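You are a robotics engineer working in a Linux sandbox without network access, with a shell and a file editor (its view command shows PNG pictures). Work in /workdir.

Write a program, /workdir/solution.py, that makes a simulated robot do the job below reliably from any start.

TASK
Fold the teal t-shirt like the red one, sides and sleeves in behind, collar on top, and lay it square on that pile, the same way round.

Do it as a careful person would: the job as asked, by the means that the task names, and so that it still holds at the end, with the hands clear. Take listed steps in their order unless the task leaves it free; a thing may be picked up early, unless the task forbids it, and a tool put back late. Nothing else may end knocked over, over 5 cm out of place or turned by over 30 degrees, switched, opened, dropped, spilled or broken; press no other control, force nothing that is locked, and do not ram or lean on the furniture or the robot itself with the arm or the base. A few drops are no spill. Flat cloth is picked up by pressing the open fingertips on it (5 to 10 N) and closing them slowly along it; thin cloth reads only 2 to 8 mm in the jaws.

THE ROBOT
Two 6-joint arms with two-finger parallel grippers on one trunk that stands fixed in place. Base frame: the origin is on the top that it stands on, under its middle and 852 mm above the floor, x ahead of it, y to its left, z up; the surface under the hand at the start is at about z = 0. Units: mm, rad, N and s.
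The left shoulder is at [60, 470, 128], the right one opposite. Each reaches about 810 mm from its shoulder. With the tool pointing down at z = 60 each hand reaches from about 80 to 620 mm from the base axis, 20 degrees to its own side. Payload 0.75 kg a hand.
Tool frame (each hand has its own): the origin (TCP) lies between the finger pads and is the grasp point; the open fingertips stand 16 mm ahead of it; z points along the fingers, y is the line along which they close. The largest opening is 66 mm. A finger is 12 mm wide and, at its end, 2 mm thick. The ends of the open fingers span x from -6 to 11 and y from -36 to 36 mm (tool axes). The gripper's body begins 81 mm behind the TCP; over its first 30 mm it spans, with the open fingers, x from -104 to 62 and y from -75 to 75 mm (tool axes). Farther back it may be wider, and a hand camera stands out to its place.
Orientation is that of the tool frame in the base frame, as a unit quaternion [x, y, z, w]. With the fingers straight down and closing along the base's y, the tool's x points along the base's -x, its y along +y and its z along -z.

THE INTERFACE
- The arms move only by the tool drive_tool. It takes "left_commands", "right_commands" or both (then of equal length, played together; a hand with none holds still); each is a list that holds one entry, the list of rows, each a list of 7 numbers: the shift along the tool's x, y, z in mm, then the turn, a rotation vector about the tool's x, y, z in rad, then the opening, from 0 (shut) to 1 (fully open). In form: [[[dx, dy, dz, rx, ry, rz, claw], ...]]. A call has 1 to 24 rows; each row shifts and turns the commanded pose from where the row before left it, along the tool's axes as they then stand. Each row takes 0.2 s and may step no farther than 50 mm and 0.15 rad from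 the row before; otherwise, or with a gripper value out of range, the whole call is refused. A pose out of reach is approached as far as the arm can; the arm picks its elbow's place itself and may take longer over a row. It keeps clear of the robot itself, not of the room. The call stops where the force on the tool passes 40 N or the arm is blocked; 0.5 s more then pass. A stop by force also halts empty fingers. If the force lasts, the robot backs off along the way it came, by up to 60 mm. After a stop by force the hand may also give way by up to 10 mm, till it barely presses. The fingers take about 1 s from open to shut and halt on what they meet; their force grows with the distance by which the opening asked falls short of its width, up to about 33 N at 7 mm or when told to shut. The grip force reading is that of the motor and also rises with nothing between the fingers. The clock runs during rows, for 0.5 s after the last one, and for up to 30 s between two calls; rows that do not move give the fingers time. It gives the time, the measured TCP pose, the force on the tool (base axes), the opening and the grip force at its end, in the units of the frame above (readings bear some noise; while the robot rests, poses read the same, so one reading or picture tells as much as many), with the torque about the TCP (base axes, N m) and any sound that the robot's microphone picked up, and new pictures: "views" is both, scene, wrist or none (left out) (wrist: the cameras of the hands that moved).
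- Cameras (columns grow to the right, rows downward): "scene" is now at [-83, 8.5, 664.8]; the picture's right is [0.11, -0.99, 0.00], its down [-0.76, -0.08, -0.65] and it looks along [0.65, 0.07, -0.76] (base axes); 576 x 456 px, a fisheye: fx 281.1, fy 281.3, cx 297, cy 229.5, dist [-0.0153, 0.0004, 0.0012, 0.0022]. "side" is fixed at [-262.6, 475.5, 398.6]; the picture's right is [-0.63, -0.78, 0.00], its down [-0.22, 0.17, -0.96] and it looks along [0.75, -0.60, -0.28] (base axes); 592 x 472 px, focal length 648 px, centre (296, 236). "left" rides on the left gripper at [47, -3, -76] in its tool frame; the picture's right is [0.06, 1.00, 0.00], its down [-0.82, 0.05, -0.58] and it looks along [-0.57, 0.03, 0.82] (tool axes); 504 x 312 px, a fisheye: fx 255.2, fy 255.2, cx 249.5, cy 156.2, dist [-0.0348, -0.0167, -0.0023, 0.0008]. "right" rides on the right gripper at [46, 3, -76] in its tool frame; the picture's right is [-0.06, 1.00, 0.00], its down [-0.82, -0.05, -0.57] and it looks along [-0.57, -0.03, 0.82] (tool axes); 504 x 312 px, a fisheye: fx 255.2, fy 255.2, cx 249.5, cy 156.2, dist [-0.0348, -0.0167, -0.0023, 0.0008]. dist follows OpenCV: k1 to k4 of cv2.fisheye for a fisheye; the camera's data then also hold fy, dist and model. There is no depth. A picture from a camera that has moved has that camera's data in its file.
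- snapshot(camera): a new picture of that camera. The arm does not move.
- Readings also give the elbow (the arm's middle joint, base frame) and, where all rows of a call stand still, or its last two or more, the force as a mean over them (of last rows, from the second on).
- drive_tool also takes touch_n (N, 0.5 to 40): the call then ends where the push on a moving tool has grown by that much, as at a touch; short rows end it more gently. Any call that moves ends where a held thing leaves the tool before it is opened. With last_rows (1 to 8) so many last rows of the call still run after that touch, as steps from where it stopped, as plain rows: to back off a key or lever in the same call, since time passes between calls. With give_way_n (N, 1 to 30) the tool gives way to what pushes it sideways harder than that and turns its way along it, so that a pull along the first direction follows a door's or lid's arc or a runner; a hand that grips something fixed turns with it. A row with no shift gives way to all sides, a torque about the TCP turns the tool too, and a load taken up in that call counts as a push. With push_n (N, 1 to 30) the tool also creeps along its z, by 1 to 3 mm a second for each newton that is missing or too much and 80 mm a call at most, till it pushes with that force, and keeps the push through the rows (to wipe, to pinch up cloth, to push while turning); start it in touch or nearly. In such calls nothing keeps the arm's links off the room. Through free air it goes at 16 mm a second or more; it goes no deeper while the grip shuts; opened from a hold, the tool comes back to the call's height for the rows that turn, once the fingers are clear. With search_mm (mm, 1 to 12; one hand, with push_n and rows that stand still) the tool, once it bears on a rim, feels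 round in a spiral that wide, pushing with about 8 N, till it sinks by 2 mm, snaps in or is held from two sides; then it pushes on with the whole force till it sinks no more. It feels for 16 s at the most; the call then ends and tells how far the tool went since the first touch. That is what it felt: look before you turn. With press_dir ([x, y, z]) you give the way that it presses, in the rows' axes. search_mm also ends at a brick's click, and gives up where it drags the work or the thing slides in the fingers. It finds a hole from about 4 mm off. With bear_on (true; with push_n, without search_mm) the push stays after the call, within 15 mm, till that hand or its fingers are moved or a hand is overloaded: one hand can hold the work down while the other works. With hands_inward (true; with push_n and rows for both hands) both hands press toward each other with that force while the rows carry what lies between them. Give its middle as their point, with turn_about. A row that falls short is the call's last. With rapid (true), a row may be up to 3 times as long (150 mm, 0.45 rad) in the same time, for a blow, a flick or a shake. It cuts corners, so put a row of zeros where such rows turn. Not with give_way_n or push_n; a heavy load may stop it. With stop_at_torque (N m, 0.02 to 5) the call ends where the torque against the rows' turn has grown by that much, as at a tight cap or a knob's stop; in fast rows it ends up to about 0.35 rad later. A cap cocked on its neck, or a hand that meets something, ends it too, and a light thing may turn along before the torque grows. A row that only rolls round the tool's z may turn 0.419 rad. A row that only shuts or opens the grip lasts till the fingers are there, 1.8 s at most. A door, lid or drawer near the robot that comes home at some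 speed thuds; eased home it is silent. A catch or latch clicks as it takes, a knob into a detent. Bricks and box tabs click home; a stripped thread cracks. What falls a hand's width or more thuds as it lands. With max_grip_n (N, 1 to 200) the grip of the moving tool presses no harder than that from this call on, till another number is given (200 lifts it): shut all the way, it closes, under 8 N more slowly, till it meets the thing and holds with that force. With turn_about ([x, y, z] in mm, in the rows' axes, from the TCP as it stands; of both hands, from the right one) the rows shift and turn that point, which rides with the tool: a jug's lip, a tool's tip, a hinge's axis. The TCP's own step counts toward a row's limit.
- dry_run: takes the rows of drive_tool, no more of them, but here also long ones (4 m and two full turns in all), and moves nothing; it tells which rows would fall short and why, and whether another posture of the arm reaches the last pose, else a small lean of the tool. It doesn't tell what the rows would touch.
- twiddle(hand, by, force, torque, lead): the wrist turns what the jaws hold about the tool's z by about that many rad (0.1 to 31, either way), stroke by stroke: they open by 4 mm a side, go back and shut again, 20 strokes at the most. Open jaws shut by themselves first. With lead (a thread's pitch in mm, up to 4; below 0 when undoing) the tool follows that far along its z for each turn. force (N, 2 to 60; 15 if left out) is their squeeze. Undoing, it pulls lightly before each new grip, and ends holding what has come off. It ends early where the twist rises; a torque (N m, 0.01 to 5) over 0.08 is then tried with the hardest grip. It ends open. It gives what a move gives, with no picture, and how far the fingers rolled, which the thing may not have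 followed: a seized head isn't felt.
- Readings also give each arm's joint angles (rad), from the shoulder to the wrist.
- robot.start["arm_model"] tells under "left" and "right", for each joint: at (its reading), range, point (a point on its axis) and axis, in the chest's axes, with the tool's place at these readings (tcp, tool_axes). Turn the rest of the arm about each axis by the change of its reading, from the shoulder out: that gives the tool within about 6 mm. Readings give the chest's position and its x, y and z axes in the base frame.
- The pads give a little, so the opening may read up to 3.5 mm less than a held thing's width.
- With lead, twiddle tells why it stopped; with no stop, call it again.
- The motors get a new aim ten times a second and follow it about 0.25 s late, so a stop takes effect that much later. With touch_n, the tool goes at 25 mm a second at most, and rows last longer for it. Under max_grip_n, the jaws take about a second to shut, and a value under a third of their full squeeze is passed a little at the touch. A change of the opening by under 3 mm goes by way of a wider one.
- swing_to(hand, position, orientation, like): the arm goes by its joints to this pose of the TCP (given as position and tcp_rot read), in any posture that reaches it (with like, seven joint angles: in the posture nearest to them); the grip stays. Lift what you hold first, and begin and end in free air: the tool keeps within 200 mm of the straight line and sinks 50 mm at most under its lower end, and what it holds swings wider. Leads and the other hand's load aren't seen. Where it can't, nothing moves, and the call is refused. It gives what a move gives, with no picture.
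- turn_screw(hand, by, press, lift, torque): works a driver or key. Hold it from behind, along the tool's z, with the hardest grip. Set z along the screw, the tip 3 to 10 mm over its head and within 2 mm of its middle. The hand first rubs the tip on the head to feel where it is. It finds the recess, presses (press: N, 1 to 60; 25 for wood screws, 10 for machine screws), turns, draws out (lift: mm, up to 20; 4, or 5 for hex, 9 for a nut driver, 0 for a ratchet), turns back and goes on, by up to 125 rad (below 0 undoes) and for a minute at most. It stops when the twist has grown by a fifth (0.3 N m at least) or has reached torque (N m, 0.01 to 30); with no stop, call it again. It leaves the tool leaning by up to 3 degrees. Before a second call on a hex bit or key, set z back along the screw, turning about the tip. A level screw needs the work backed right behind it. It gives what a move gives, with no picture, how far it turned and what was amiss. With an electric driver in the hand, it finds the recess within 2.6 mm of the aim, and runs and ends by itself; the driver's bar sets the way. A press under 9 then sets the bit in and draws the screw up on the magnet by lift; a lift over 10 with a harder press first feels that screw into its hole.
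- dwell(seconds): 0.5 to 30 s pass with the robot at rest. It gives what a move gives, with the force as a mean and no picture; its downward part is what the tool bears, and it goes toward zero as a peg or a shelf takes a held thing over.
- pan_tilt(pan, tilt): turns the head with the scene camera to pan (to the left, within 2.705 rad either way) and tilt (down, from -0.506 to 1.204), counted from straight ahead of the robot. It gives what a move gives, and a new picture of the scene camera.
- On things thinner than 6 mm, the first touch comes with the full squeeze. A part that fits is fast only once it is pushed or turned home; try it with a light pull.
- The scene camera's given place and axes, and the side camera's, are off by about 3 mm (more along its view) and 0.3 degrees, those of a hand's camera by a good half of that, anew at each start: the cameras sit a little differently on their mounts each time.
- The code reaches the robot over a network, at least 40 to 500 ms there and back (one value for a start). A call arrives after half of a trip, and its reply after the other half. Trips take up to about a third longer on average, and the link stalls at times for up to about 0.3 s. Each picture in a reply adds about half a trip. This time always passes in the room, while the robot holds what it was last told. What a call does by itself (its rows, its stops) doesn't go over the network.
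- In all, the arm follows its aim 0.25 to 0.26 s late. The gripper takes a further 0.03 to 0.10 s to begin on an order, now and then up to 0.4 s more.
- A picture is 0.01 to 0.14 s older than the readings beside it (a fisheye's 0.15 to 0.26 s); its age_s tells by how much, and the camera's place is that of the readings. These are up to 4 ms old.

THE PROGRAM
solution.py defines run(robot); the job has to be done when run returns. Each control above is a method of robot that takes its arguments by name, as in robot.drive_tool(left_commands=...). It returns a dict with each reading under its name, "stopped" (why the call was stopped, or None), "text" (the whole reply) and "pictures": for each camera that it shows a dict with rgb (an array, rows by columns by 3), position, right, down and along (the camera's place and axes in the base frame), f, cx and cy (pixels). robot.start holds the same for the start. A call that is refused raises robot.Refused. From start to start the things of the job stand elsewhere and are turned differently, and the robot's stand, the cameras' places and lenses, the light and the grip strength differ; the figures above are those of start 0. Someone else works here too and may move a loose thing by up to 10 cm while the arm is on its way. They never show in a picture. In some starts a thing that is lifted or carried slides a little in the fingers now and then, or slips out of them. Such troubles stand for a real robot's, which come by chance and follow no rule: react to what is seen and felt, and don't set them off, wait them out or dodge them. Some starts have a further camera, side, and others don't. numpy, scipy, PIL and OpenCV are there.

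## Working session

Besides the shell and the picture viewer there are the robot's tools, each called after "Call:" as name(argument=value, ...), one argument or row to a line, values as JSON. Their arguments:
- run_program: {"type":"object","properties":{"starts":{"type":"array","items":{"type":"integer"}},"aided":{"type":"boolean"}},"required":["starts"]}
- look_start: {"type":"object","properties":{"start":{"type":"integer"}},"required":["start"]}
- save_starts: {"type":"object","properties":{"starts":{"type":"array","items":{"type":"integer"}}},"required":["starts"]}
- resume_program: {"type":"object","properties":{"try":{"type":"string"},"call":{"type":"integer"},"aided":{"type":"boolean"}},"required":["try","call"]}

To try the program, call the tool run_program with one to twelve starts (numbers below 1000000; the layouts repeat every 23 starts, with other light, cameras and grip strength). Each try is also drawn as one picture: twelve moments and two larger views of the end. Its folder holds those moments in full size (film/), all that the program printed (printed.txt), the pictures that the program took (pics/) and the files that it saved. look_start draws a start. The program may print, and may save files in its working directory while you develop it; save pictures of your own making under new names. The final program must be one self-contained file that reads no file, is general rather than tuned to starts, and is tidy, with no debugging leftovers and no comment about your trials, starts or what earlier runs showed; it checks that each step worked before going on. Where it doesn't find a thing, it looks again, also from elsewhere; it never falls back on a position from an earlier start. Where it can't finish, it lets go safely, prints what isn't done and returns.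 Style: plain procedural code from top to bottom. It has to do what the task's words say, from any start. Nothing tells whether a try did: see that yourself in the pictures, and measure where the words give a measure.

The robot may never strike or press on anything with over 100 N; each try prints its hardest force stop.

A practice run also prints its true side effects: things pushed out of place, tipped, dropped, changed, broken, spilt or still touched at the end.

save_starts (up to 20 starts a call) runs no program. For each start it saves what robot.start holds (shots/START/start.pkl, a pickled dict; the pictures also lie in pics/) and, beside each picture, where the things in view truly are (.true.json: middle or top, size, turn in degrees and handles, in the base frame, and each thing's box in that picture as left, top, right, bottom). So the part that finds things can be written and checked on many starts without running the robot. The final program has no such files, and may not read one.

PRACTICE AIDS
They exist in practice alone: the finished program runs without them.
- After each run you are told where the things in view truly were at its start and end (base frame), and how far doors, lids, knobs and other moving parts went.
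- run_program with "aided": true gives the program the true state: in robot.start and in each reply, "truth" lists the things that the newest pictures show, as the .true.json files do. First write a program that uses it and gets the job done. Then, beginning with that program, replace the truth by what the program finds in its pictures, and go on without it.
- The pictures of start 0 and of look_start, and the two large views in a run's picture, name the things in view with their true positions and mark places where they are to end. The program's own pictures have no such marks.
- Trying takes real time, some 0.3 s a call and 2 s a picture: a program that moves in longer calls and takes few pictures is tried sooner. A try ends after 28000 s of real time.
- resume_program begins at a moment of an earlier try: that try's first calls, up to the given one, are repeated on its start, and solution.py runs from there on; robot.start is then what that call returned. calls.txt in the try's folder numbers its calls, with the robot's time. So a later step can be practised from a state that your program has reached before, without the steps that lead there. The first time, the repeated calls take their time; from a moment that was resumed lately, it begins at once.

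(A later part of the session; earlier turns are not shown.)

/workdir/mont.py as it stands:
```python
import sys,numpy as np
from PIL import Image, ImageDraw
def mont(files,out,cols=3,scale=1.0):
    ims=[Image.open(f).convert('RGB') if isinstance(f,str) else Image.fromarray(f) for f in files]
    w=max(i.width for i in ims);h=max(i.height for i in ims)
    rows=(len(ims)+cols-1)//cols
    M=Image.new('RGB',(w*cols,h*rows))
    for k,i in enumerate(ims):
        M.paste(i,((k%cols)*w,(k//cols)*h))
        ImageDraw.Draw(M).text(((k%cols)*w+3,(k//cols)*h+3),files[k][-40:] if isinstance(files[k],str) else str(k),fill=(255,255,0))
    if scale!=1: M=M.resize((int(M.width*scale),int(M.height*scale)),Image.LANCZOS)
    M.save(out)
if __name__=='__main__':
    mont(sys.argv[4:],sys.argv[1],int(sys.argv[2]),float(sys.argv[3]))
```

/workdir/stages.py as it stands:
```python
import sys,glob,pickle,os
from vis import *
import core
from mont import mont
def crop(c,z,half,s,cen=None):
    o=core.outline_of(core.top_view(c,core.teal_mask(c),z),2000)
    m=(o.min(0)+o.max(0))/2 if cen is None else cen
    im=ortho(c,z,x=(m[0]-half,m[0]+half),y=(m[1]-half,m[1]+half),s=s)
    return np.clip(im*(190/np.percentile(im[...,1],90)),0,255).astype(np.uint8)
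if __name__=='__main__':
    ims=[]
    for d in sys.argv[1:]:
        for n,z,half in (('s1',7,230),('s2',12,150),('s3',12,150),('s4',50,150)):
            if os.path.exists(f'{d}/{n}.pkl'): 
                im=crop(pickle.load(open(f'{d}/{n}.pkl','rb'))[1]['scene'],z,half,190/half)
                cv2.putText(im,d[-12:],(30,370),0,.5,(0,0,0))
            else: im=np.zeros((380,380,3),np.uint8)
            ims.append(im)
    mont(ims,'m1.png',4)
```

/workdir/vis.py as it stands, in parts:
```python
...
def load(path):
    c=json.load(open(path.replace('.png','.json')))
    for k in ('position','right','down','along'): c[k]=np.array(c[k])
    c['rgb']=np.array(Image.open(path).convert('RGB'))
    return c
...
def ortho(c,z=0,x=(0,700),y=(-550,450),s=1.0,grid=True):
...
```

Call:
run_program(
  starts=[0,2,3,4,6,7,8,11,12,16,17,20],
  aided=true,
)

```text
start 0: the program crashed; ended at 154 s after 56 calls; force stops 0; side effects: child tee is still touched; picture: runs/008_start0/film.png
truly, at the start (base frame, mm): teal t-shirt middle [343.0, 68.0, 2.0], its own corners (two of the hem, then the upper outer ends) [[157.0, -106.0, 2.0], [122.0, 193.0, 3.0], [416.0, 308.0, 3.0], [470.0, -149.0, 3.0]], the middle of its top edge [522.0, 89.0, 2.0], 100% lying open; folded red t-shirt middle [209.0, -267.0, 30.0], turned -91.0 degrees; folded blue t-shirt middle [215.0, -274.0, 10.0], turned -93.0 degrees
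truly, at the end (base frame, mm): teal t-shirt middle [190.0, -251.0, 49.0], its own corners (two of the hem, then the upper outer ends) [[281.0, -210.0, 49.0], [273.0, -284.0, 50.0], [239.0, -261.0, 47.0], [196.0, -289.0, 57.0]], the middle of its top edge [285.0, -236.0, 48.0], 28% lying open; folded red t-shirt middle [198.0, -286.0, 30.0], turned -85.0 degrees; folded blue t-shirt middle [213.0, -277.0, 10.0], turned -92.0 degrees; paperback middle [-190.0, -456.0, 57.0], turned 180.0 degrees; book middle [-218.0, -480.0, 86.0], turned 180.0 degrees; book middle [-252.0, -480.0, 86.0], turned 180.0 degrees; book middle [-285.0, -480.0, 86.0], turned 180.0 degrees
1
Traceback (most recent call last):
  File "solution.py", line 618, in run
    carry(robot,pk,find_pile(seen['scene']))
    ~~~~~^^^^^^^^^^^^^^^^^^^^^^^^^^^^^^^^^^^
  File "solution.py", line 588, in carry
    move(robot,{h:[changed(h,g1*10,47,30),changed(h,g1*35,62,30),changed(h,g1*35,120,30)]},step=15,grip=6)
    ~~~~^^^^^^^^^^^^^^^^^^^^^^^^^^^^^^^^^^^^^^^^^^^^^^^^^^^^^^^^^^^^^^^^^^^^^^^^^^^^^^^^^^^^^^^^^^^^^^^^^^
  File "solution.py", line 183, in move
    return move(robot, {hand: track[done:] for hand, track in tracks.items()}, min(step, 20), turn, grip,
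  File "solution.py", line 183, in move
    return move(robot, {hand: track[done:] for hand, track in tracks.items()}, min(step, 20), turn, grip,
  File "solution.py", line 182, in move
    raise Trouble(f"an arm is held up ({reply['stopped']})")
<run_path>.Trouble: an arm is held up (None)

start 2: the program ran to its end; ended at 170 s after 62 calls; force stops 0; side effects: none; picture: runs/008_start2/film.png
truly, at the start (base frame, mm): teal t-shirt middle [367.0, 126.0, 2.0], its own corners (two of the hem, then the upper outer ends) [[187.0, -54.0, 2.0], [141.0, 244.0, 3.0], [432.0, 369.0, 3.0], [502.0, -87.0, 3.0]], the middle of its top edge [545.0, 153.0, 2.0], 100% lying open; folded red t-shirt middle [270.0, -354.0, 30.0], turned -82.0 degrees; folded blue t-shirt middle [277.0, -356.0, 10.0], turned -85.0 degrees
truly, at the end (base frame, mm): teal t-shirt middle [254.0, -339.0, 51.0], its own corners (two of the hem, then the upper outer ends) [[322.0, -286.0, 54.0], [346.0, -361.0, 50.0], [288.0, -337.0, 45.0], [279.0, -365.0, 52.0]], the middle of its top edge [349.0, -315.0, 44.0], 30% lying open; folded red t-shirt middle [270.0, -354.0, 30.0], turned -82.0 degrees; folded blue t-shirt middle [277.0, -356.0, 10.0], turned -85.0 degrees
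4

start 3: the program ran to its end; ended at 154 s after 57 calls; force stops 0; side effects: none; picture: runs/008_start3/film.png
truly, at the start (base frame, mm): teal t-shirt middle [319.0, 105.0, 2.0], its own corners (two of the hem, then the upper outer ends) [[100.0, -25.0, 2.0], [130.0, 275.0, 3.0], [442.0, 324.0, 3.0], [397.0, -135.0, 3.0]], the middle of its top edge [498.0, 87.0, 2.0], 100% lying open; folded red t-shirt middle [286.0, -288.0, 30.0], turned -113.0 degrees; folded blue t-shirt middle [285.0, -297.0, 10.0], turned -116.0 degrees
truly, at the end (base frame, mm): teal t-shirt middle [281.0, -268.0, 50.0], its own corners (two of the hem, then the upper outer ends) [[359.0, -255.0, 49.0], [334.0, -339.0, 50.0], [327.0, -256.0, 50.0], [303.0, -306.0, 50.0]], the middle of its top edge [380.0, -298.0, 42.0], 31% lying open; folded red t-shirt middle [284.0, -290.0, 30.0], turned -112.0 degrees; folded blue t-shirt middle [285.0, -297.0, 10.0], turned -116.0 degrees
8

start 4: the program ran to its end; ended at 176 s after 61 calls; force stops 0; side effects: none; picture: runs/008_start4/film.png
truly, at the start (base frame, mm): teal t-shirt middle [270.0, 17.0, 2.0], its own corners (two of the hem, then the upper outer ends) [[61.0, -128.0, 2.0], [69.0, 173.0, 3.0], [377.0, 244.0, 3.0], [365.0, -216.0, 3.0]], the middle of its top edge [450.0, 12.0, 2.0], 100% lying open; folded red t-shirt middle [352.0, -395.0, 30.0], turned -54.0 degrees; folded blue t-shirt middle [359.0, -402.0, 10.0], turned -56.0 degrees
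truly, at the end (base frame, mm): teal t-shirt middle [333.0, -385.0, 50.0], its own corners (two of the hem, then the upper outer ends) [[362.0, -284.0, 48.0], [462.0, -420.0, 42.0], [334.0, -349.0, 46.0], [358.0, -418.0, 50.0]], the middle of its top edge [401.0, -316.0, 49.0], 31% lying open; folded red t-shirt middle [352.0, -396.0, 30.0], turned -54.0 degrees; folded blue t-shirt middle [359.0, -402.0, 10.0], turned -56.0 degrees
3

start 6: the program ran to its end; ended at 160 s after 56 calls; force stops 0; side effects: none; picture: runs/008_start6/film.png
truly, at the start (base frame, mm): teal t-shirt middle [331.0, 89.0, 2.0], its own corners (two of the hem, then the upper outer ends) [[132.0, -70.0, 2.0], [120.0, 231.0, 3.0], [423.0, 323.0, 3.0], [441.0, -137.0, 3.0]], the middle of its top edge [511.0, 96.0, 2.0], 100% lying open; folded red t-shirt middle [260.0, -328.0, 30.0], turned -54.0 degrees; folded blue t-shirt middle [267.0, -334.0, 10.0], turned -57.0 degrees
truly, at the end (base frame, mm): teal t-shirt middle [229.0, -315.0, 49.0], its own corners (two of the hem, then the upper outer ends) [[236.0, -233.0, 47.0], [327.0, -304.0, 53.0], [312.0, -335.0, 51.0], [165.0, -246.0, 19.0]], the middle of its top edge [300.0, -240.0, 42.0], 31% lying open; folded red t-shirt middle [260.0, -329.0, 30.0], turned -54.0 degrees; folded blue t-shirt middle [267.0, -334.0, 10.0], turned -57.0 degrees
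11

start 7: the program ran to its end; ended at 161 s after 56 calls; force stops 0; side effects: none; picture: runs/008_start7/film.png
truly, at the start (base frame, mm): teal t-shirt middle [353.0, 40.0, 2.0], its own corners (two of the hem, then the upper outer ends) [[146.0, -108.0, 2.0], [150.0, 193.0, 3.0], [457.0, 269.0, 3.0], [451.0, -192.0, 3.0]], the middle of its top edge [533.0, 38.0, 2.0], 100% lying open; folded red t-shirt middle [290.0, -359.0, 30.0], turned -78.0 degrees; folded blue t-shirt middle [298.0, -361.0, 10.0], turned -81.0 degrees
truly, at the end (base frame, mm): teal t-shirt middle [278.0, -350.0, 51.0], its own corners (two of the hem, then the upper outer ends) [[336.0, -276.0, 50.0], [371.0, -363.0, 51.0], [317.0, -368.0, 45.0], [308.0, -364.0, 59.0]], the middle of its top edge [371.0, -329.0, 45.0], 31% lying open; folded red t-shirt middle [290.0, -359.0, 30.0], turned -78.0 degrees; folded blue t-shirt middle [298.0, -361.0, 10.0], turned -81.0 degrees
0

start 8: the program crashed; ended at 163 s after 56 calls; force stops 0; side effects: none; picture: runs/008_start8/film.png
truly, at the start (base frame, mm): teal t-shirt middle [398.0, 98.0, 2.0], its own corners (two of the hem, then the upper outer ends) [[197.0, -58.0, 2.0], [189.0, 243.0, 3.0], [493.0, 331.0, 3.0], [505.0, -129.0, 3.0]], the middle of its top edge [578.0, 103.0, 2.0], 100% lying open; folded red t-shirt middle [158.0, -220.0, 30.0], turned -83.0 degrees; folded blue t-shirt middle [165.0, -222.0, 10.0], turned -85.0 degrees
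truly, at the end (base frame, mm): teal t-shirt middle [143.0, -200.0, 50.0], its own corners (two of the hem, then the upper outer ends) [[217.0, -122.0, 46.0], [248.0, -270.0, 56.0], [170.0, -206.0, 45.0], [136.0, -160.0, 46.0]], the middle of its top edge [239.0, -180.0, 48.0], 32% lying open; folded red t-shirt middle [158.0, -219.0, 30.0], turned -83.0 degrees; folded blue t-shirt middle [165.0, -222.0, 10.0], turned -85.0 degrees; paperback middle [-190.0, -456.0, 57.0], turned 180.0 degrees; book middle [-218.0, -480.0, 86.0], turned 180.0 degrees; book middle [-252.0, -480.0, 86.0], turned 180.0 degrees; book middle [-285.0, -480.0, 86.0], turned 180.0 degrees
6
Traceback (most recent call last):
  File "solution.py", line 618, in run
    carry(robot,pk,find_pile(seen['scene']))
    ~~~~~^^^^^^^^^^^^^^^^^^^^^^^^^^^^^^^^^^^
  File "solution.py", line 588, in carry
    move(robot,{h:[changed(h,g1*10,47,30),changed(h,g1*35,62,30),changed(h,g1*35,120,30)]},step=15,grip=6)
    ~~~~^^^^^^^^^^^^^^^^^^^^^^^^^^^^^^^^^^^^^^^^^^^^^^^^^^^^^^^^^^^^^^^^^^^^^^^^^^^^^^^^^^^^^^^^^^^^^^^^^^
  File "solution.py", line 183, in move
    return move(robot, {hand: track[done:] for hand, track in tracks.items()}, min(step, 20), turn, grip,
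  File "solution.py", line 183, in move
    return move(robot, {hand: track[done:] for hand, track in tracks.items()}, min(step, 20), turn, grip,
  File "solution.py", line 182, in move
    raise Trouble(f"an arm is held up ({reply['stopped']})")
<run_path>.Trouble: an arm is held up (stopped in row 4 (right hand): the arm was blocked (upper arm on something outside); the commanded pose is now the measured one)

start 11: the program crashed; ended at 166 s after 58 calls; force stops 0; side effects: none; picture: runs/008_start11/film.png
truly, at the start (base frame, mm): teal t-shirt middle [347.0, 91.0, 2.0], its own corners (two of the hem, then the upper outer ends) [[180.0, -101.0, 2.0], [114.0, 193.0, 3.0], [395.0, 338.0, 3.0], [496.0, -111.0, 3.0]], the middle of its top edge [522.0, 131.0, 2.0], 100% lying open; folded red t-shirt middle [186.0, -215.0, 30.0], turned -91.0 degrees; folded blue t-shirt middle [192.0, -222.0, 10.0], turned -93.0 degrees
truly, at the end (base frame, mm): teal t-shirt middle [175.0, -187.0, 44.0], its own corners (two of the hem, then the upper outer ends) [[247.0, -130.0, 44.0], [264.0, -249.0, 50.0], [211.0, -287.0, 46.0], [160.0, -122.0, 17.0]], the middle of its top edge [274.0, -168.0, 39.0], 31% lying open; folded red t-shirt middle [179.0, -228.0, 30.0], turned -85.0 degrees; folded blue t-shirt middle [191.0, -223.0, 10.0], turned -92.0 degrees; paperback middle [-190.0, -456.0, 57.0], turned 180.0 degrees; book middle [-218.0, -480.0, 86.0], turned 180.0 degrees; book middle [-252.0, -480.0, 86.0], turned 180.0 degrees; book middle [-285.0, -480.0, 86.0], turned 180.0 degrees
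7
Traceback (most recent call last):
  File "solution.py", line 619, in run
    o=look(robot,50);dev_truth();dev_snap(robot,'side')
  File "solution.py", line 346, in look
    reply = move(robot, {hand: [in_reach(hand, changed(hand, height=max(110, arms[hand]["pose"][2]))), park_pose(hand)] for hand in HANDS},
  File "solution.py", line 183, in move
    return move(robot, {hand: track[done:] for hand, track in tracks.items()}, min(step, 20), turn, grip,
  File "solution.py", line 183, in move
    return move(robot, {hand: track[done:] for hand, track in tracks.items()}, min(step, 20), turn, grip,
  File "solution.py", line 182, in move
    raise Trouble(f"an arm is held up ({reply['stopped']})")
<run_path>.Trouble: an arm is held up (stopped in row 4 (right hand): the arm was blocked; the commanded pose is now the measured one)

start 12: the program crashed; ended at 190 s after 62 calls; force stops 0; side effects: none; picture: runs/008_start12/film.png
truly, at the start (base frame, mm): teal t-shirt middle [260.0, 110.0, 2.0], its own corners (two of the hem, then the upper outer ends) [[76.0, -67.0, 2.0], [37.0, 232.0, 3.0], [330.0, 351.0, 3.0], [390.0, -105.0, 3.0]], the middle of its top edge [438.0, 133.0, 2.0], 100% lying open; folded red t-shirt middle [159.0, -245.0, 30.0], turned -100.0 degrees; folded blue t-shirt middle [162.0, -253.0, 10.0], turned -102.0 degrees
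truly, at the end (base frame, mm): teal t-shirt middle [138.0, -220.0, 51.0], its own corners (two of the hem, then the upper outer ends) [[207.0, -178.0, 52.0], [211.0, -254.0, 55.0], [172.0, -320.0, 42.0], [139.0, -166.0, 50.0]], the middle of its top edge [241.0, -206.0, 42.0], 30% lying open; folded red t-shirt middle [159.0, -245.0, 30.0], turned -100.0 degrees; folded blue t-shirt middle [162.0, -253.0, 10.0], turned -102.0 degrees; paperback middle [-240.0, -456.0, 57.0], turned 180.0 degrees; book middle [-268.0, -480.0, 86.0], turned 180.0 degrees; book middle [-302.0, -480.0, 86.0], turned 180.0 degrees; book middle [-335.0, -480.0, 86.0], turned 180.0 degrees
9
Traceback (most recent call last):
  File "solution.py", line 618, in run
    carry(robot,pk,find_pile(seen['scene']))
    ~~~~~^^^^^^^^^^^^^^^^^^^^^^^^^^^^^^^^^^^
  File "solution.py", line 588, in carry
    move(robot,{h:[changed(h,g1*10,47,30),changed(h,g1*35,62,30),changed(h,g1*35,120,30)]},step=15,grip=6)
    ~~~~^^^^^^^^^^^^^^^^^^^^^^^^^^^^^^^^^^^^^^^^^^^^^^^^^^^^^^^^^^^^^^^^^^^^^^^^^^^^^^^^^^^^^^^^^^^^^^^^^^
  File "solution.py", line 183, in move
    return move(robot, {hand: track[done:] for hand, track in tracks.items()}, min(step, 20), turn, grip,
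  File "solution.py", line 183, in move
    return move(robot, {hand: track[done:] for hand, track in tracks.items()}, min(step, 20), turn, grip,
  File "solution.py", line 182, in move
    raise Trouble(f"an arm is held up ({reply['stopped']})")
<run_path>.Trouble: an arm is held up (stopped in row 3 (right hand): the arm was blocked (upper arm on something outside); the commanded pose is now the measured one)

start 16: the program ran to its end; ended at 166 s after 61 calls; force stops 0; side effects: none; picture: runs/008_start16/film.png
truly, at the start (base frame, mm): teal t-shirt middle [405.0, -3.0, 2.0], its own corners (two of the hem, then the upper outer ends) [[199.0, -152.0, 2.0], [201.0, 149.0, 3.0], [508.0, 227.0, 3.0], [504.0, -234.0, 3.0]], the middle of its top edge [585.0, -4.0, 2.0], 100% lying open; folded red t-shirt middle [372.0, -355.0, 30.0], turned -54.0 degrees; folded blue t-shirt middle [378.0, -361.0, 10.0], turned -57.0 degrees
truly, at the end (base frame, mm): teal t-shirt middle [351.0, -343.0, 51.0], its own corners (two of the hem, then the upper outer ends) [[384.0, -276.0, 50.0], [430.0, -310.0, 50.0], [387.0, -346.0, 48.0], [382.0, -340.0, 58.0]], the middle of its top edge [428.0, -285.0, 44.0], 30% lying open; folded red t-shirt middle [372.0, -355.0, 30.0], turned -54.0 degrees; folded blue t-shirt middle [378.0, -361.0, 10.0], turned -57.0 degrees
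2

start 17: the program ran to its end; ended at 176 s after 57 calls; force stops 0; side effects: none; picture: runs/008_start17/film.png
truly, at the start (base frame, mm): teal t-shirt middle [321.0, 111.0, 2.0], its own corners (two of the hem, then the upper outer ends) [[91.0, 2.0, 2.0], [148.0, 298.0, 3.0], [464.0, 318.0, 3.0], [376.0, -134.0, 3.0]], the middle of its top edge [498.0, 77.0, 2.0], 100% lying open; folded red t-shirt middle [359.0, -322.0, 30.0], turned -71.0 degrees; folded blue t-shirt middle [367.0, -322.0, 10.0], turned -73.0 degrees
truly, at the end (base frame, mm): teal t-shirt middle [336.0, -305.0, 50.0], its own corners (two of the hem, then the upper outer ends) [[382.0, -215.0, 48.0], [417.0, -290.0, 50.0], [361.0, -269.0, 46.0], [367.0, -323.0, 52.0]], the middle of its top edge [423.0, -260.0, 43.0], 30% lying open; folded red t-shirt middle [359.0, -322.0, 30.0], turned -71.0 degrees; folded blue t-shirt middle [367.0, -322.0, 10.0], turned -73.0 degrees
5

start 20: the program crashed; ended at 185 s after 62 calls; force stops 1, the hardest at 43 N; side effects: none; picture: runs/008_start20/film.png
truly, at the start (base frame, mm): teal t-shirt middle [282.0, 57.0, 2.0], its own corners (two of the hem, then the upper outer ends) [[95.0, -117.0, 2.0], [61.0, 183.0, 3.0], [356.0, 297.0, 3.0], [409.0, -161.0, 3.0]], the middle of its top edge [461.0, 77.0, 2.0], 100% lying open; folded red t-shirt middle [272.0, -400.0, 30.0], turned -101.0 degrees; folded blue t-shirt middle [275.0, -408.0, 10.0], turned -103.0 degrees
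truly, at the end (base frame, mm): teal t-shirt middle [274.0, -370.0, 50.0], its own corners (two of the hem, then the upper outer ends) [[362.0, -331.0, 46.0], [370.0, -418.0, 50.0], [316.0, -379.0, 47.0], [275.0, -322.0, 49.0]], the middle of its top edge [363.0, -375.0, 47.0], 28% lying open; folded red t-shirt middle [272.0, -400.0, 30.0], turned -101.0 degrees; folded blue t-shirt middle [275.0, -408.0, 10.0], turned -103.0 degrees; paperback middle [-240.0, -506.0, 57.0], turned 180.0 degrees
10
Traceback (most recent call last):
  File "solution.py", line 618, in run
    carry(robot,pk,find_pile(seen['scene']))
    ~~~~~^^^^^^^^^^^^^^^^^^^^^^^^^^^^^^^^^^^
  File "solution.py", line 588, in carry
    move(robot,{h:[changed(h,g1*10,47,30),changed(h,g1*35,62,30),changed(h,g1*35,120,30)]},step=15,grip=6)
    ~~~~^^^^^^^^^^^^^^^^^^^^^^^^^^^^^^^^^^^^^^^^^^^^^^^^^^^^^^^^^^^^^^^^^^^^^^^^^^^^^^^^^^^^^^^^^^^^^^^^^^
  File "solution.py", line 183, in move
    return move(robot, {hand: track[done:] for hand, track in tracks.items()}, min(step, 20), turn, grip,
  File "solution.py", line 183, in move
    return move(robot, {hand: track[done:] for hand, track in tracks.items()}, min(step, 20), turn, grip,
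  File "solution.py", line 182, in move
    raise Trouble(f"an arm is held up ({reply['stopped']})")
<run_path>.Trouble: an arm is held up (None)
```

```bash
cd /workdir; sed -i 's/190\/half/150\/half/; s/(380,380,3)/(300,300,3)/; s/(30,370)/(30,292)/' stages.py && python3 stages.py runs/008_start{7,0,16,4,2,17} && cp m1.png m2.png && python3 stages.py runs/008_start{8,11,3,12,20,6}; for s in 0 8 20; do tail -n 6 runs/008_start$s/log.txt | cut -c1-330; done; grep -h -A3 "force on" runs/008_start20/log.txt | cut -c1-200
```

```text
the right upper arm leant on something, up to 24 N
chest position: [-0.1, -0.1, 128.1]
chest axes: [[1.0, 0.0, 0.0], [0.0, 1.0, -0.0001], [0.0, 0.0001, 1.0]]
head pan, tilt: [0.0, 1.049]
hardest press of base, trunk or arm so far: 51 N
stops so far: 2
152 run/carry | r [ 201 -167  115] e[2 1 0] F[ 7 11  2] w2.1 
155 run/carry | r [ 113 -283   92] e[2 2 1] F[ 4 11  2] w2.2 
157 run/carry | r [  95 -307   45] e[4 5 6] F[ 3  2 18] w2.2 
160 run/carry | r [  74 -335  120] e[ 12  12 -68] F[ 0 -6  0] w29.5 stopped in row 8 (right hand): the arm was blocked (upper arm on something outside); the commanded pose is now the measured one
161 carry/move | r [  74 -335  120] e[  8   4 -68] F[2 1 0] w29.5 stopped in row 4 (right hand): the arm was blocked (upper arm on something outside); the commanded pose is now the measured one
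162 move/move | r [  74 -335  120] e[ 10  -1 -67] F[ 5  7 -2] w29.5 stopped in row 4 (right hand): the arm was blocked (upper arm on something outside); the commanded pose is now the measured one
184 move/move | r [ 162 -485  120] e[ 26  16 -66] F[-7 -1 -1] w17.0   SHORT  2: the arm would meet the robot's body; short by 10.0 mm and 0.0 rad)
right joints allow a turn about the tool's z of: [2.094, -2.094]
chest position: [-0.2, 0.1, 127.9]
chest axes: [[1.0, 0.0, 0.0], [0.0, 1.0, 0.0], [0.0, 0.0, 1.0]]
head pan, tilt: [0.0, 1.049]
stops so far: 1, the hardest at 43 N
182 run/carry | r [ 162 -485  120] e[ 30  14 -55] F[-7 -1 10] w28.9 stopped in row 8 (right hand): the force on the tool passed its limit at 43 N (the readings are from after the stop) (hand on the ro
183 carry/move | r [ 162 -485  120] e[ 27  14 -59] F[-4  0  8] w17.6   SHORT  1: the arm would meet the robot's body; short by 9.0 mm and 0.087 rad)
right joints allow a turn about the tool's z of: [2.269, -3.84]
chest position: [-0.2, 0.1, 127.9]
```

View /workdir/m2.png

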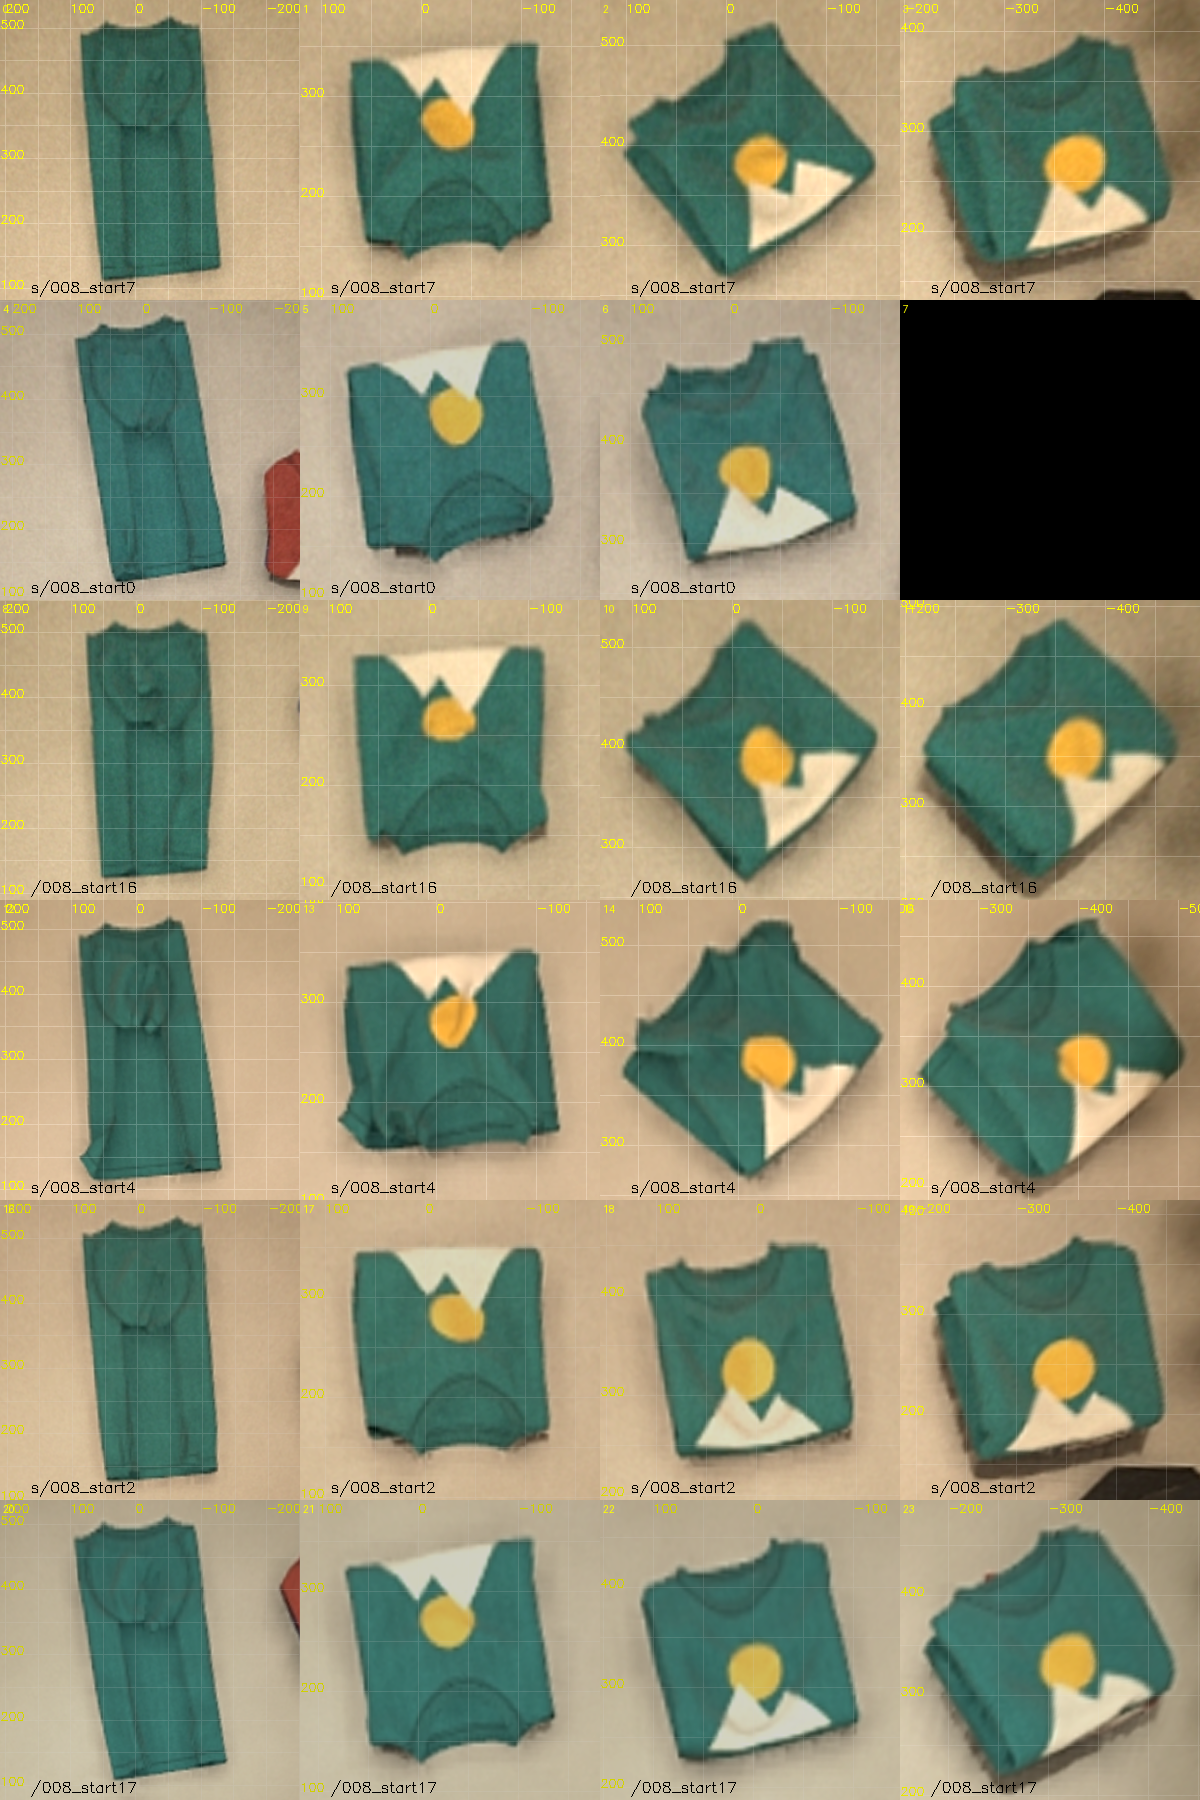

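View /workdir/m1.png

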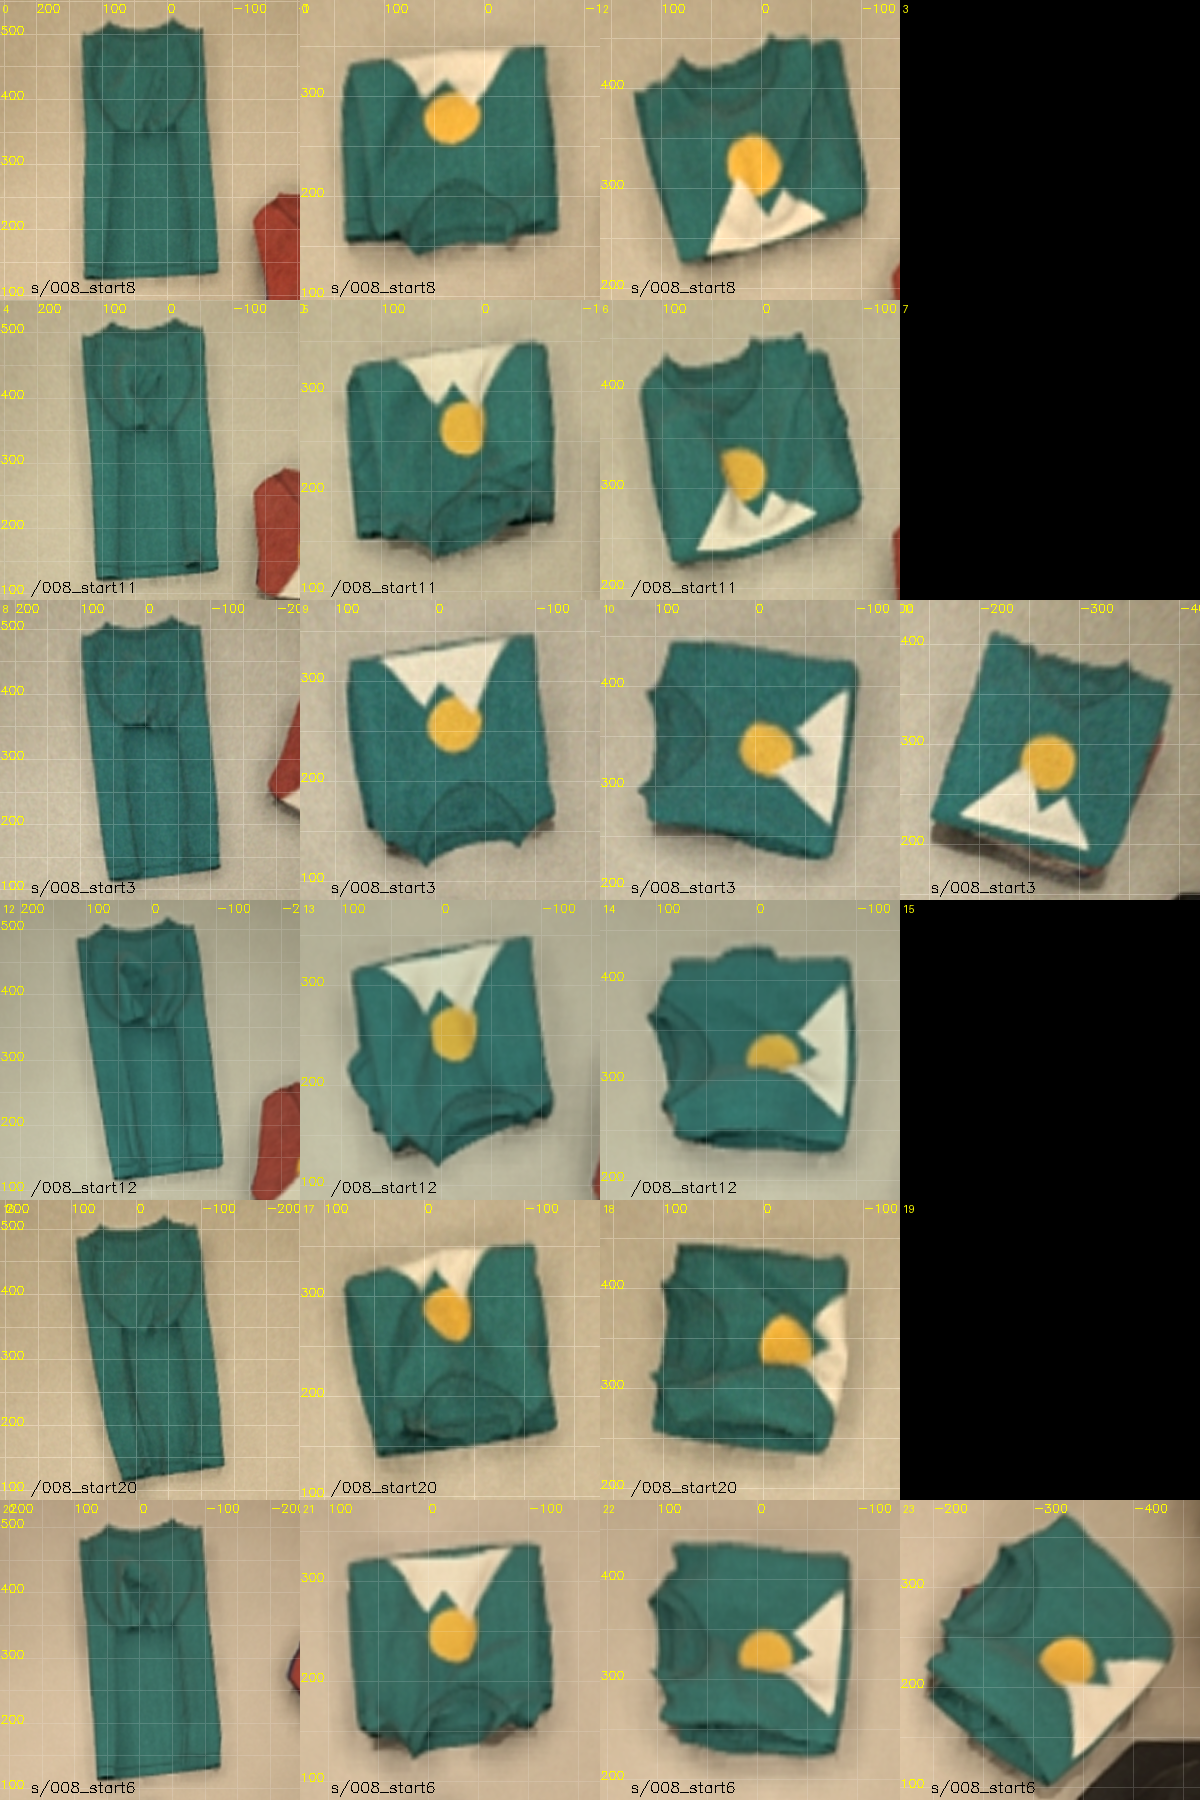

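```bash
cd /workdir && cat > widths.py <<'E'
import sys,re
for d in sys.argv[1:]:
    out=[];last=None
    for l in open(d+'/log.txt'):
        if l.startswith('VAR'): out.append(l.split()[1])
        m=re.match(r'\d+ (\S+)',l)
        if m:
            w=[float(x) for x in re.findall(r' w(-?[\d.]+)',l)]
            if w and max(w)<15 and 'twist' not in m[1]:
                if 'pinch' in m[1]: out.append('| '+m[1][:4])
                out.append('/'.join(map(str,w)))
    print(d[-7:],*out)
E
python3 widths.py runs/008_start{7,0,16,4,2,17,8,11,3,12,20,6}; python3 - <<'E'
from PIL import Image
from mont import mont
import numpy as np
im=Image.open('runs/008_start2/film.png');print(im.size)
ims=[]
for s in (2,3,7):
    im=np.array(Image.open(f'runs/008_start{s}/film.png').convert('RGB'));h=im.shape[0]
    ims.append(im[int(h*.6):])
mont(ims,'m1.png',1)
E
```

```text
_start7 0 | side 2.2/2.6 2.2/2.6 2.2/2.2 | side 3.0/2.2 3.0/1.9 3.0/1.9 | coll 4.8/5.5 4.4/1.9 4.4/1.9 | carr 4.4 4.1 4.1 4.1
_start0 1 | side 1.8/2.0 1.7/1.9 1.5/1.9 | side 1.8/1.7 1.8/1.7 1.7/1.7 | coll 5.0/5.1 4.7/1.7 4.8/1.7 | carr 6.8 6.2 6.3 6.2
start16 2 | side 2.9/4.2 2.8/3.9 2.8/3.8 | side 2.1/2.9 2.1/2.9 2.1/2.9 | coll 3.6/4.2 3.5/2.0 3.5/2.0 | carr 4.1 3.9 3.9 4.1
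_start4 3 | side 1.8/2.6 1.8/2.2 1.6/2.2 | side 2.4/0.0 2.3/0.0 2.3/0.0 | coll 3.4/2.9 3.2/2.3 3.2/2.3 | carr 4.4 2.3 2.3 2.3
_start2 4 | side 2.2/2.5 2.2/2.5 2.0/2.5 | side 2.2/2.2 2.2/2.2 2.2/2.2 | coll 1.8/4.5 1.8/4.0 1.8/4.2 | carr 6.8 6.2 6.2 6.2 6.0
start17 5 | side 2.7/1.9 2.7/1.5 2.3/1.5 | side 2.7/3.0 2.7/3.0 2.7/3.0 | coll 3.0/4.6 2.7/3.8 2.7/3.8 | carr 5.3 5.3 5.3 5.3 5.3
_start8 6 | side 2.2/3.1 2.2/2.9 1.9/1.9 | side 2.7/0.0 2.7/0.0 2.7/0.0 | coll 3.8/3.6 3.8/3.4 3.8/3.4 | carr 4.8 2.1 2.2 2.2
start11 7 | side 1.8/3.9 1.8/3.6 1.8/3.6 | side 1.5/0.0 1.5/0.0 1.5/0.0 | coll 4.5/4.8 4.2/4.8 4.2/4.5 | carr 6.9 6.3 6.3 6.3
_start3 8 | side 2.9/3.4 2.0/3.4 1.8/3.4 | side 2.9/3.1 2.8/2.9 2.8/2.9 | coll 3.4/2.7 3.2/2.7 3.2/2.5 | carr 4.6 4.2 4.2 4.2 4.2
start12 9 | side 2.0/2.7 2.0/2.7 1.6/2.7 | side 2.3/2.7 1.2/2.7 1.2/2.7 | coll 5.5/5.1 5.1/2.7 5.1/2.7 | carr 6.2 3.9 3.9 3.9 3.9
start20 10 | side 3.0/3.2 1.9/2.7 1.9/2.7 | side 3.0/3.8 3.0/3.0 3.0/2.7 | coll 3.5/3.8 3.2/3.8 3.2/3.8 | carr 4.3 1.4 1.4 1.4 1.4
_start6 11 | side 1.8/2.9 1.8/2.5 1.4/2.5 | side 2.2/0.0 1.8/0.0 1.8/0.0 | coll 5.4/4.0 5.0/3.6 5.0/3.6 | carr 5.8 3.2 3.2 3.2
(1280, 1000)
```

View /workdir/m1.png

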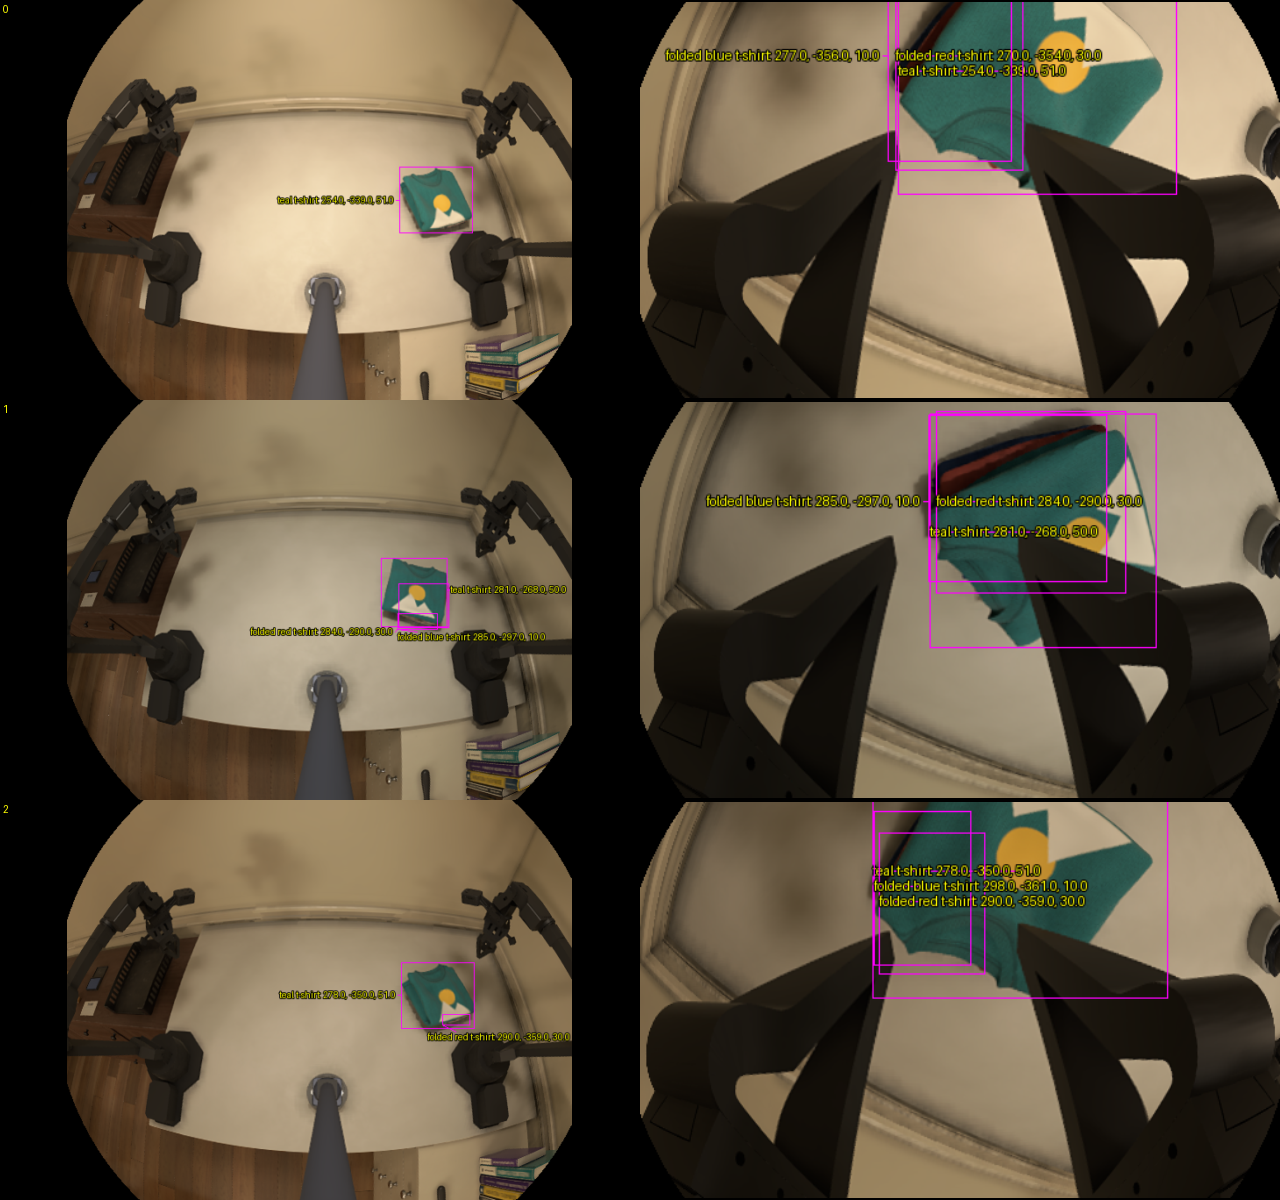

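```bash
cd /workdir && python3 - <<'E'
import glob,pickle
from mont import mont
from vis import *
ims=[]
for s in (7,0,11,12):
    f=sorted(glob.glob(f'runs/008_start{s}/pics/*_left.png'))[6:8]
    for x in f: ims.append(np.array(Image.open(x.replace('left','right')).convert('RGB')))
    c=pickle.load(open(f'runs/008_start{s}/s2.pkl','rb'))[1]['scene']
    ims.append(np.clip(ortho(c,15,x=(120,276),y=(-140,112),s=2,grid=False)*1.8-30,0,255).astype(np.uint8))
mont(ims,'m1.png',3)
for s in (7,0,16,4,2,17,8,11,3,12,20,6):
    L=pickle.load(open(f'runs/008_start{s}/devlog.pkl','rb'))
    r=[x for x in L if x['tag']=='side_fold/pinch'][6]['right']
    print(s,r[2].round(2),np.degrees(r[1]-r[0]).round(1))
E
```

```text
7 [ 1.3663e+02  9.8990e+01 -2.0000e+00  1.0000e-01  0.0000e+00  0.0000e+00
  3.4000e+01  6.0000e+00] [-0.1 -0.  -0.9 -0.5  0.9 -0.1]
0 [ 1.4071e+02  9.9250e+01 -2.0000e+00  1.4000e-01  0.0000e+00  0.0000e+00
  2.9000e+01  6.0000e+00] [-0.  -0.4 -0.8 -0.5  1.1  0.1]
16 [ 1.4893e+02  1.0202e+02 -2.0000e+00  7.0000e-02  0.0000e+00  0.0000e+00
  3.4000e+01  6.0000e+00] [ 0.2  0.1 -1.  -0.6  0.9  0.2]
4 [ 1.3263e+02  1.0125e+02 -2.0000e+00  1.1000e-01  0.0000e+00  0.0000e+00
  2.9000e+01  6.0000e+00] [ 0.1 -0.1 -0.7 -0.5  0.6  0.1]
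2 [ 1.5055e+02  1.0060e+02 -2.0000e+00  9.0000e-02  0.0000e+00  0.0000e+00
  3.4000e+01  6.0000e+00] [ 0.  -0.1 -0.9 -0.6  0.9  0.2]
17 [ 1.3099e+02  9.8670e+01 -2.0000e+00  1.2000e-01  0.0000e+00  0.0000e+00
  2.9000e+01  6.0000e+00] [ 0.1 -0.3  0.2 -0.4  0.5  0.2]
8 [ 1.4366e+02  1.5500e+02 -2.0000e+00  8.0000e-02  3.0000e-02  1.9000e-01
  3.4000e+01  6.0000e+00] [ 0.  -1.2  0.3 -0.7  0.6  0.2]
11 [ 1.3935e+02  1.4685e+02 -2.0000e+00  9.0000e-02  2.0000e-02  1.6000e-01
  2.9000e+01  6.0000e+00] [ 0.1 -0.7 -0.5 -0.4  0.9  0.4]
3 [ 1.3473e+02  1.0963e+02 -2.0000e+00  1.0000e-01  0.0000e+00  0.0000e+00
  3.4000e+01  6.0000e+00] [-0.  -0.2 -0.5 -0.6  0.7  0. ]
12 [ 1.3526e+02  1.1866e+02 -2.0000e+00  1.2000e-01  0.0000e+00  2.0000e-02
  2.9000e+01  6.0000e+00] [ 0.  -0.4  0.4 -0.5  0.5 -0.1]
20 [ 1.3641e+02  1.0107e+02 -2.0000e+00  1.1000e-01  0.0000e+00  0.0000e+00
  3.4000e+01  6.0000e+00] [-0.2 -0.5  0.4 -0.9  0.2  0.1]
6 [ 1.3151e+02  9.6620e+01 -2.0000e+00  1.3000e-01  0.0000e+00  0.0000e+00
  2.9000e+01  6.0000e+00] [ 0.2  0.4 -1.2 -0.7  0.9  0.3]
```

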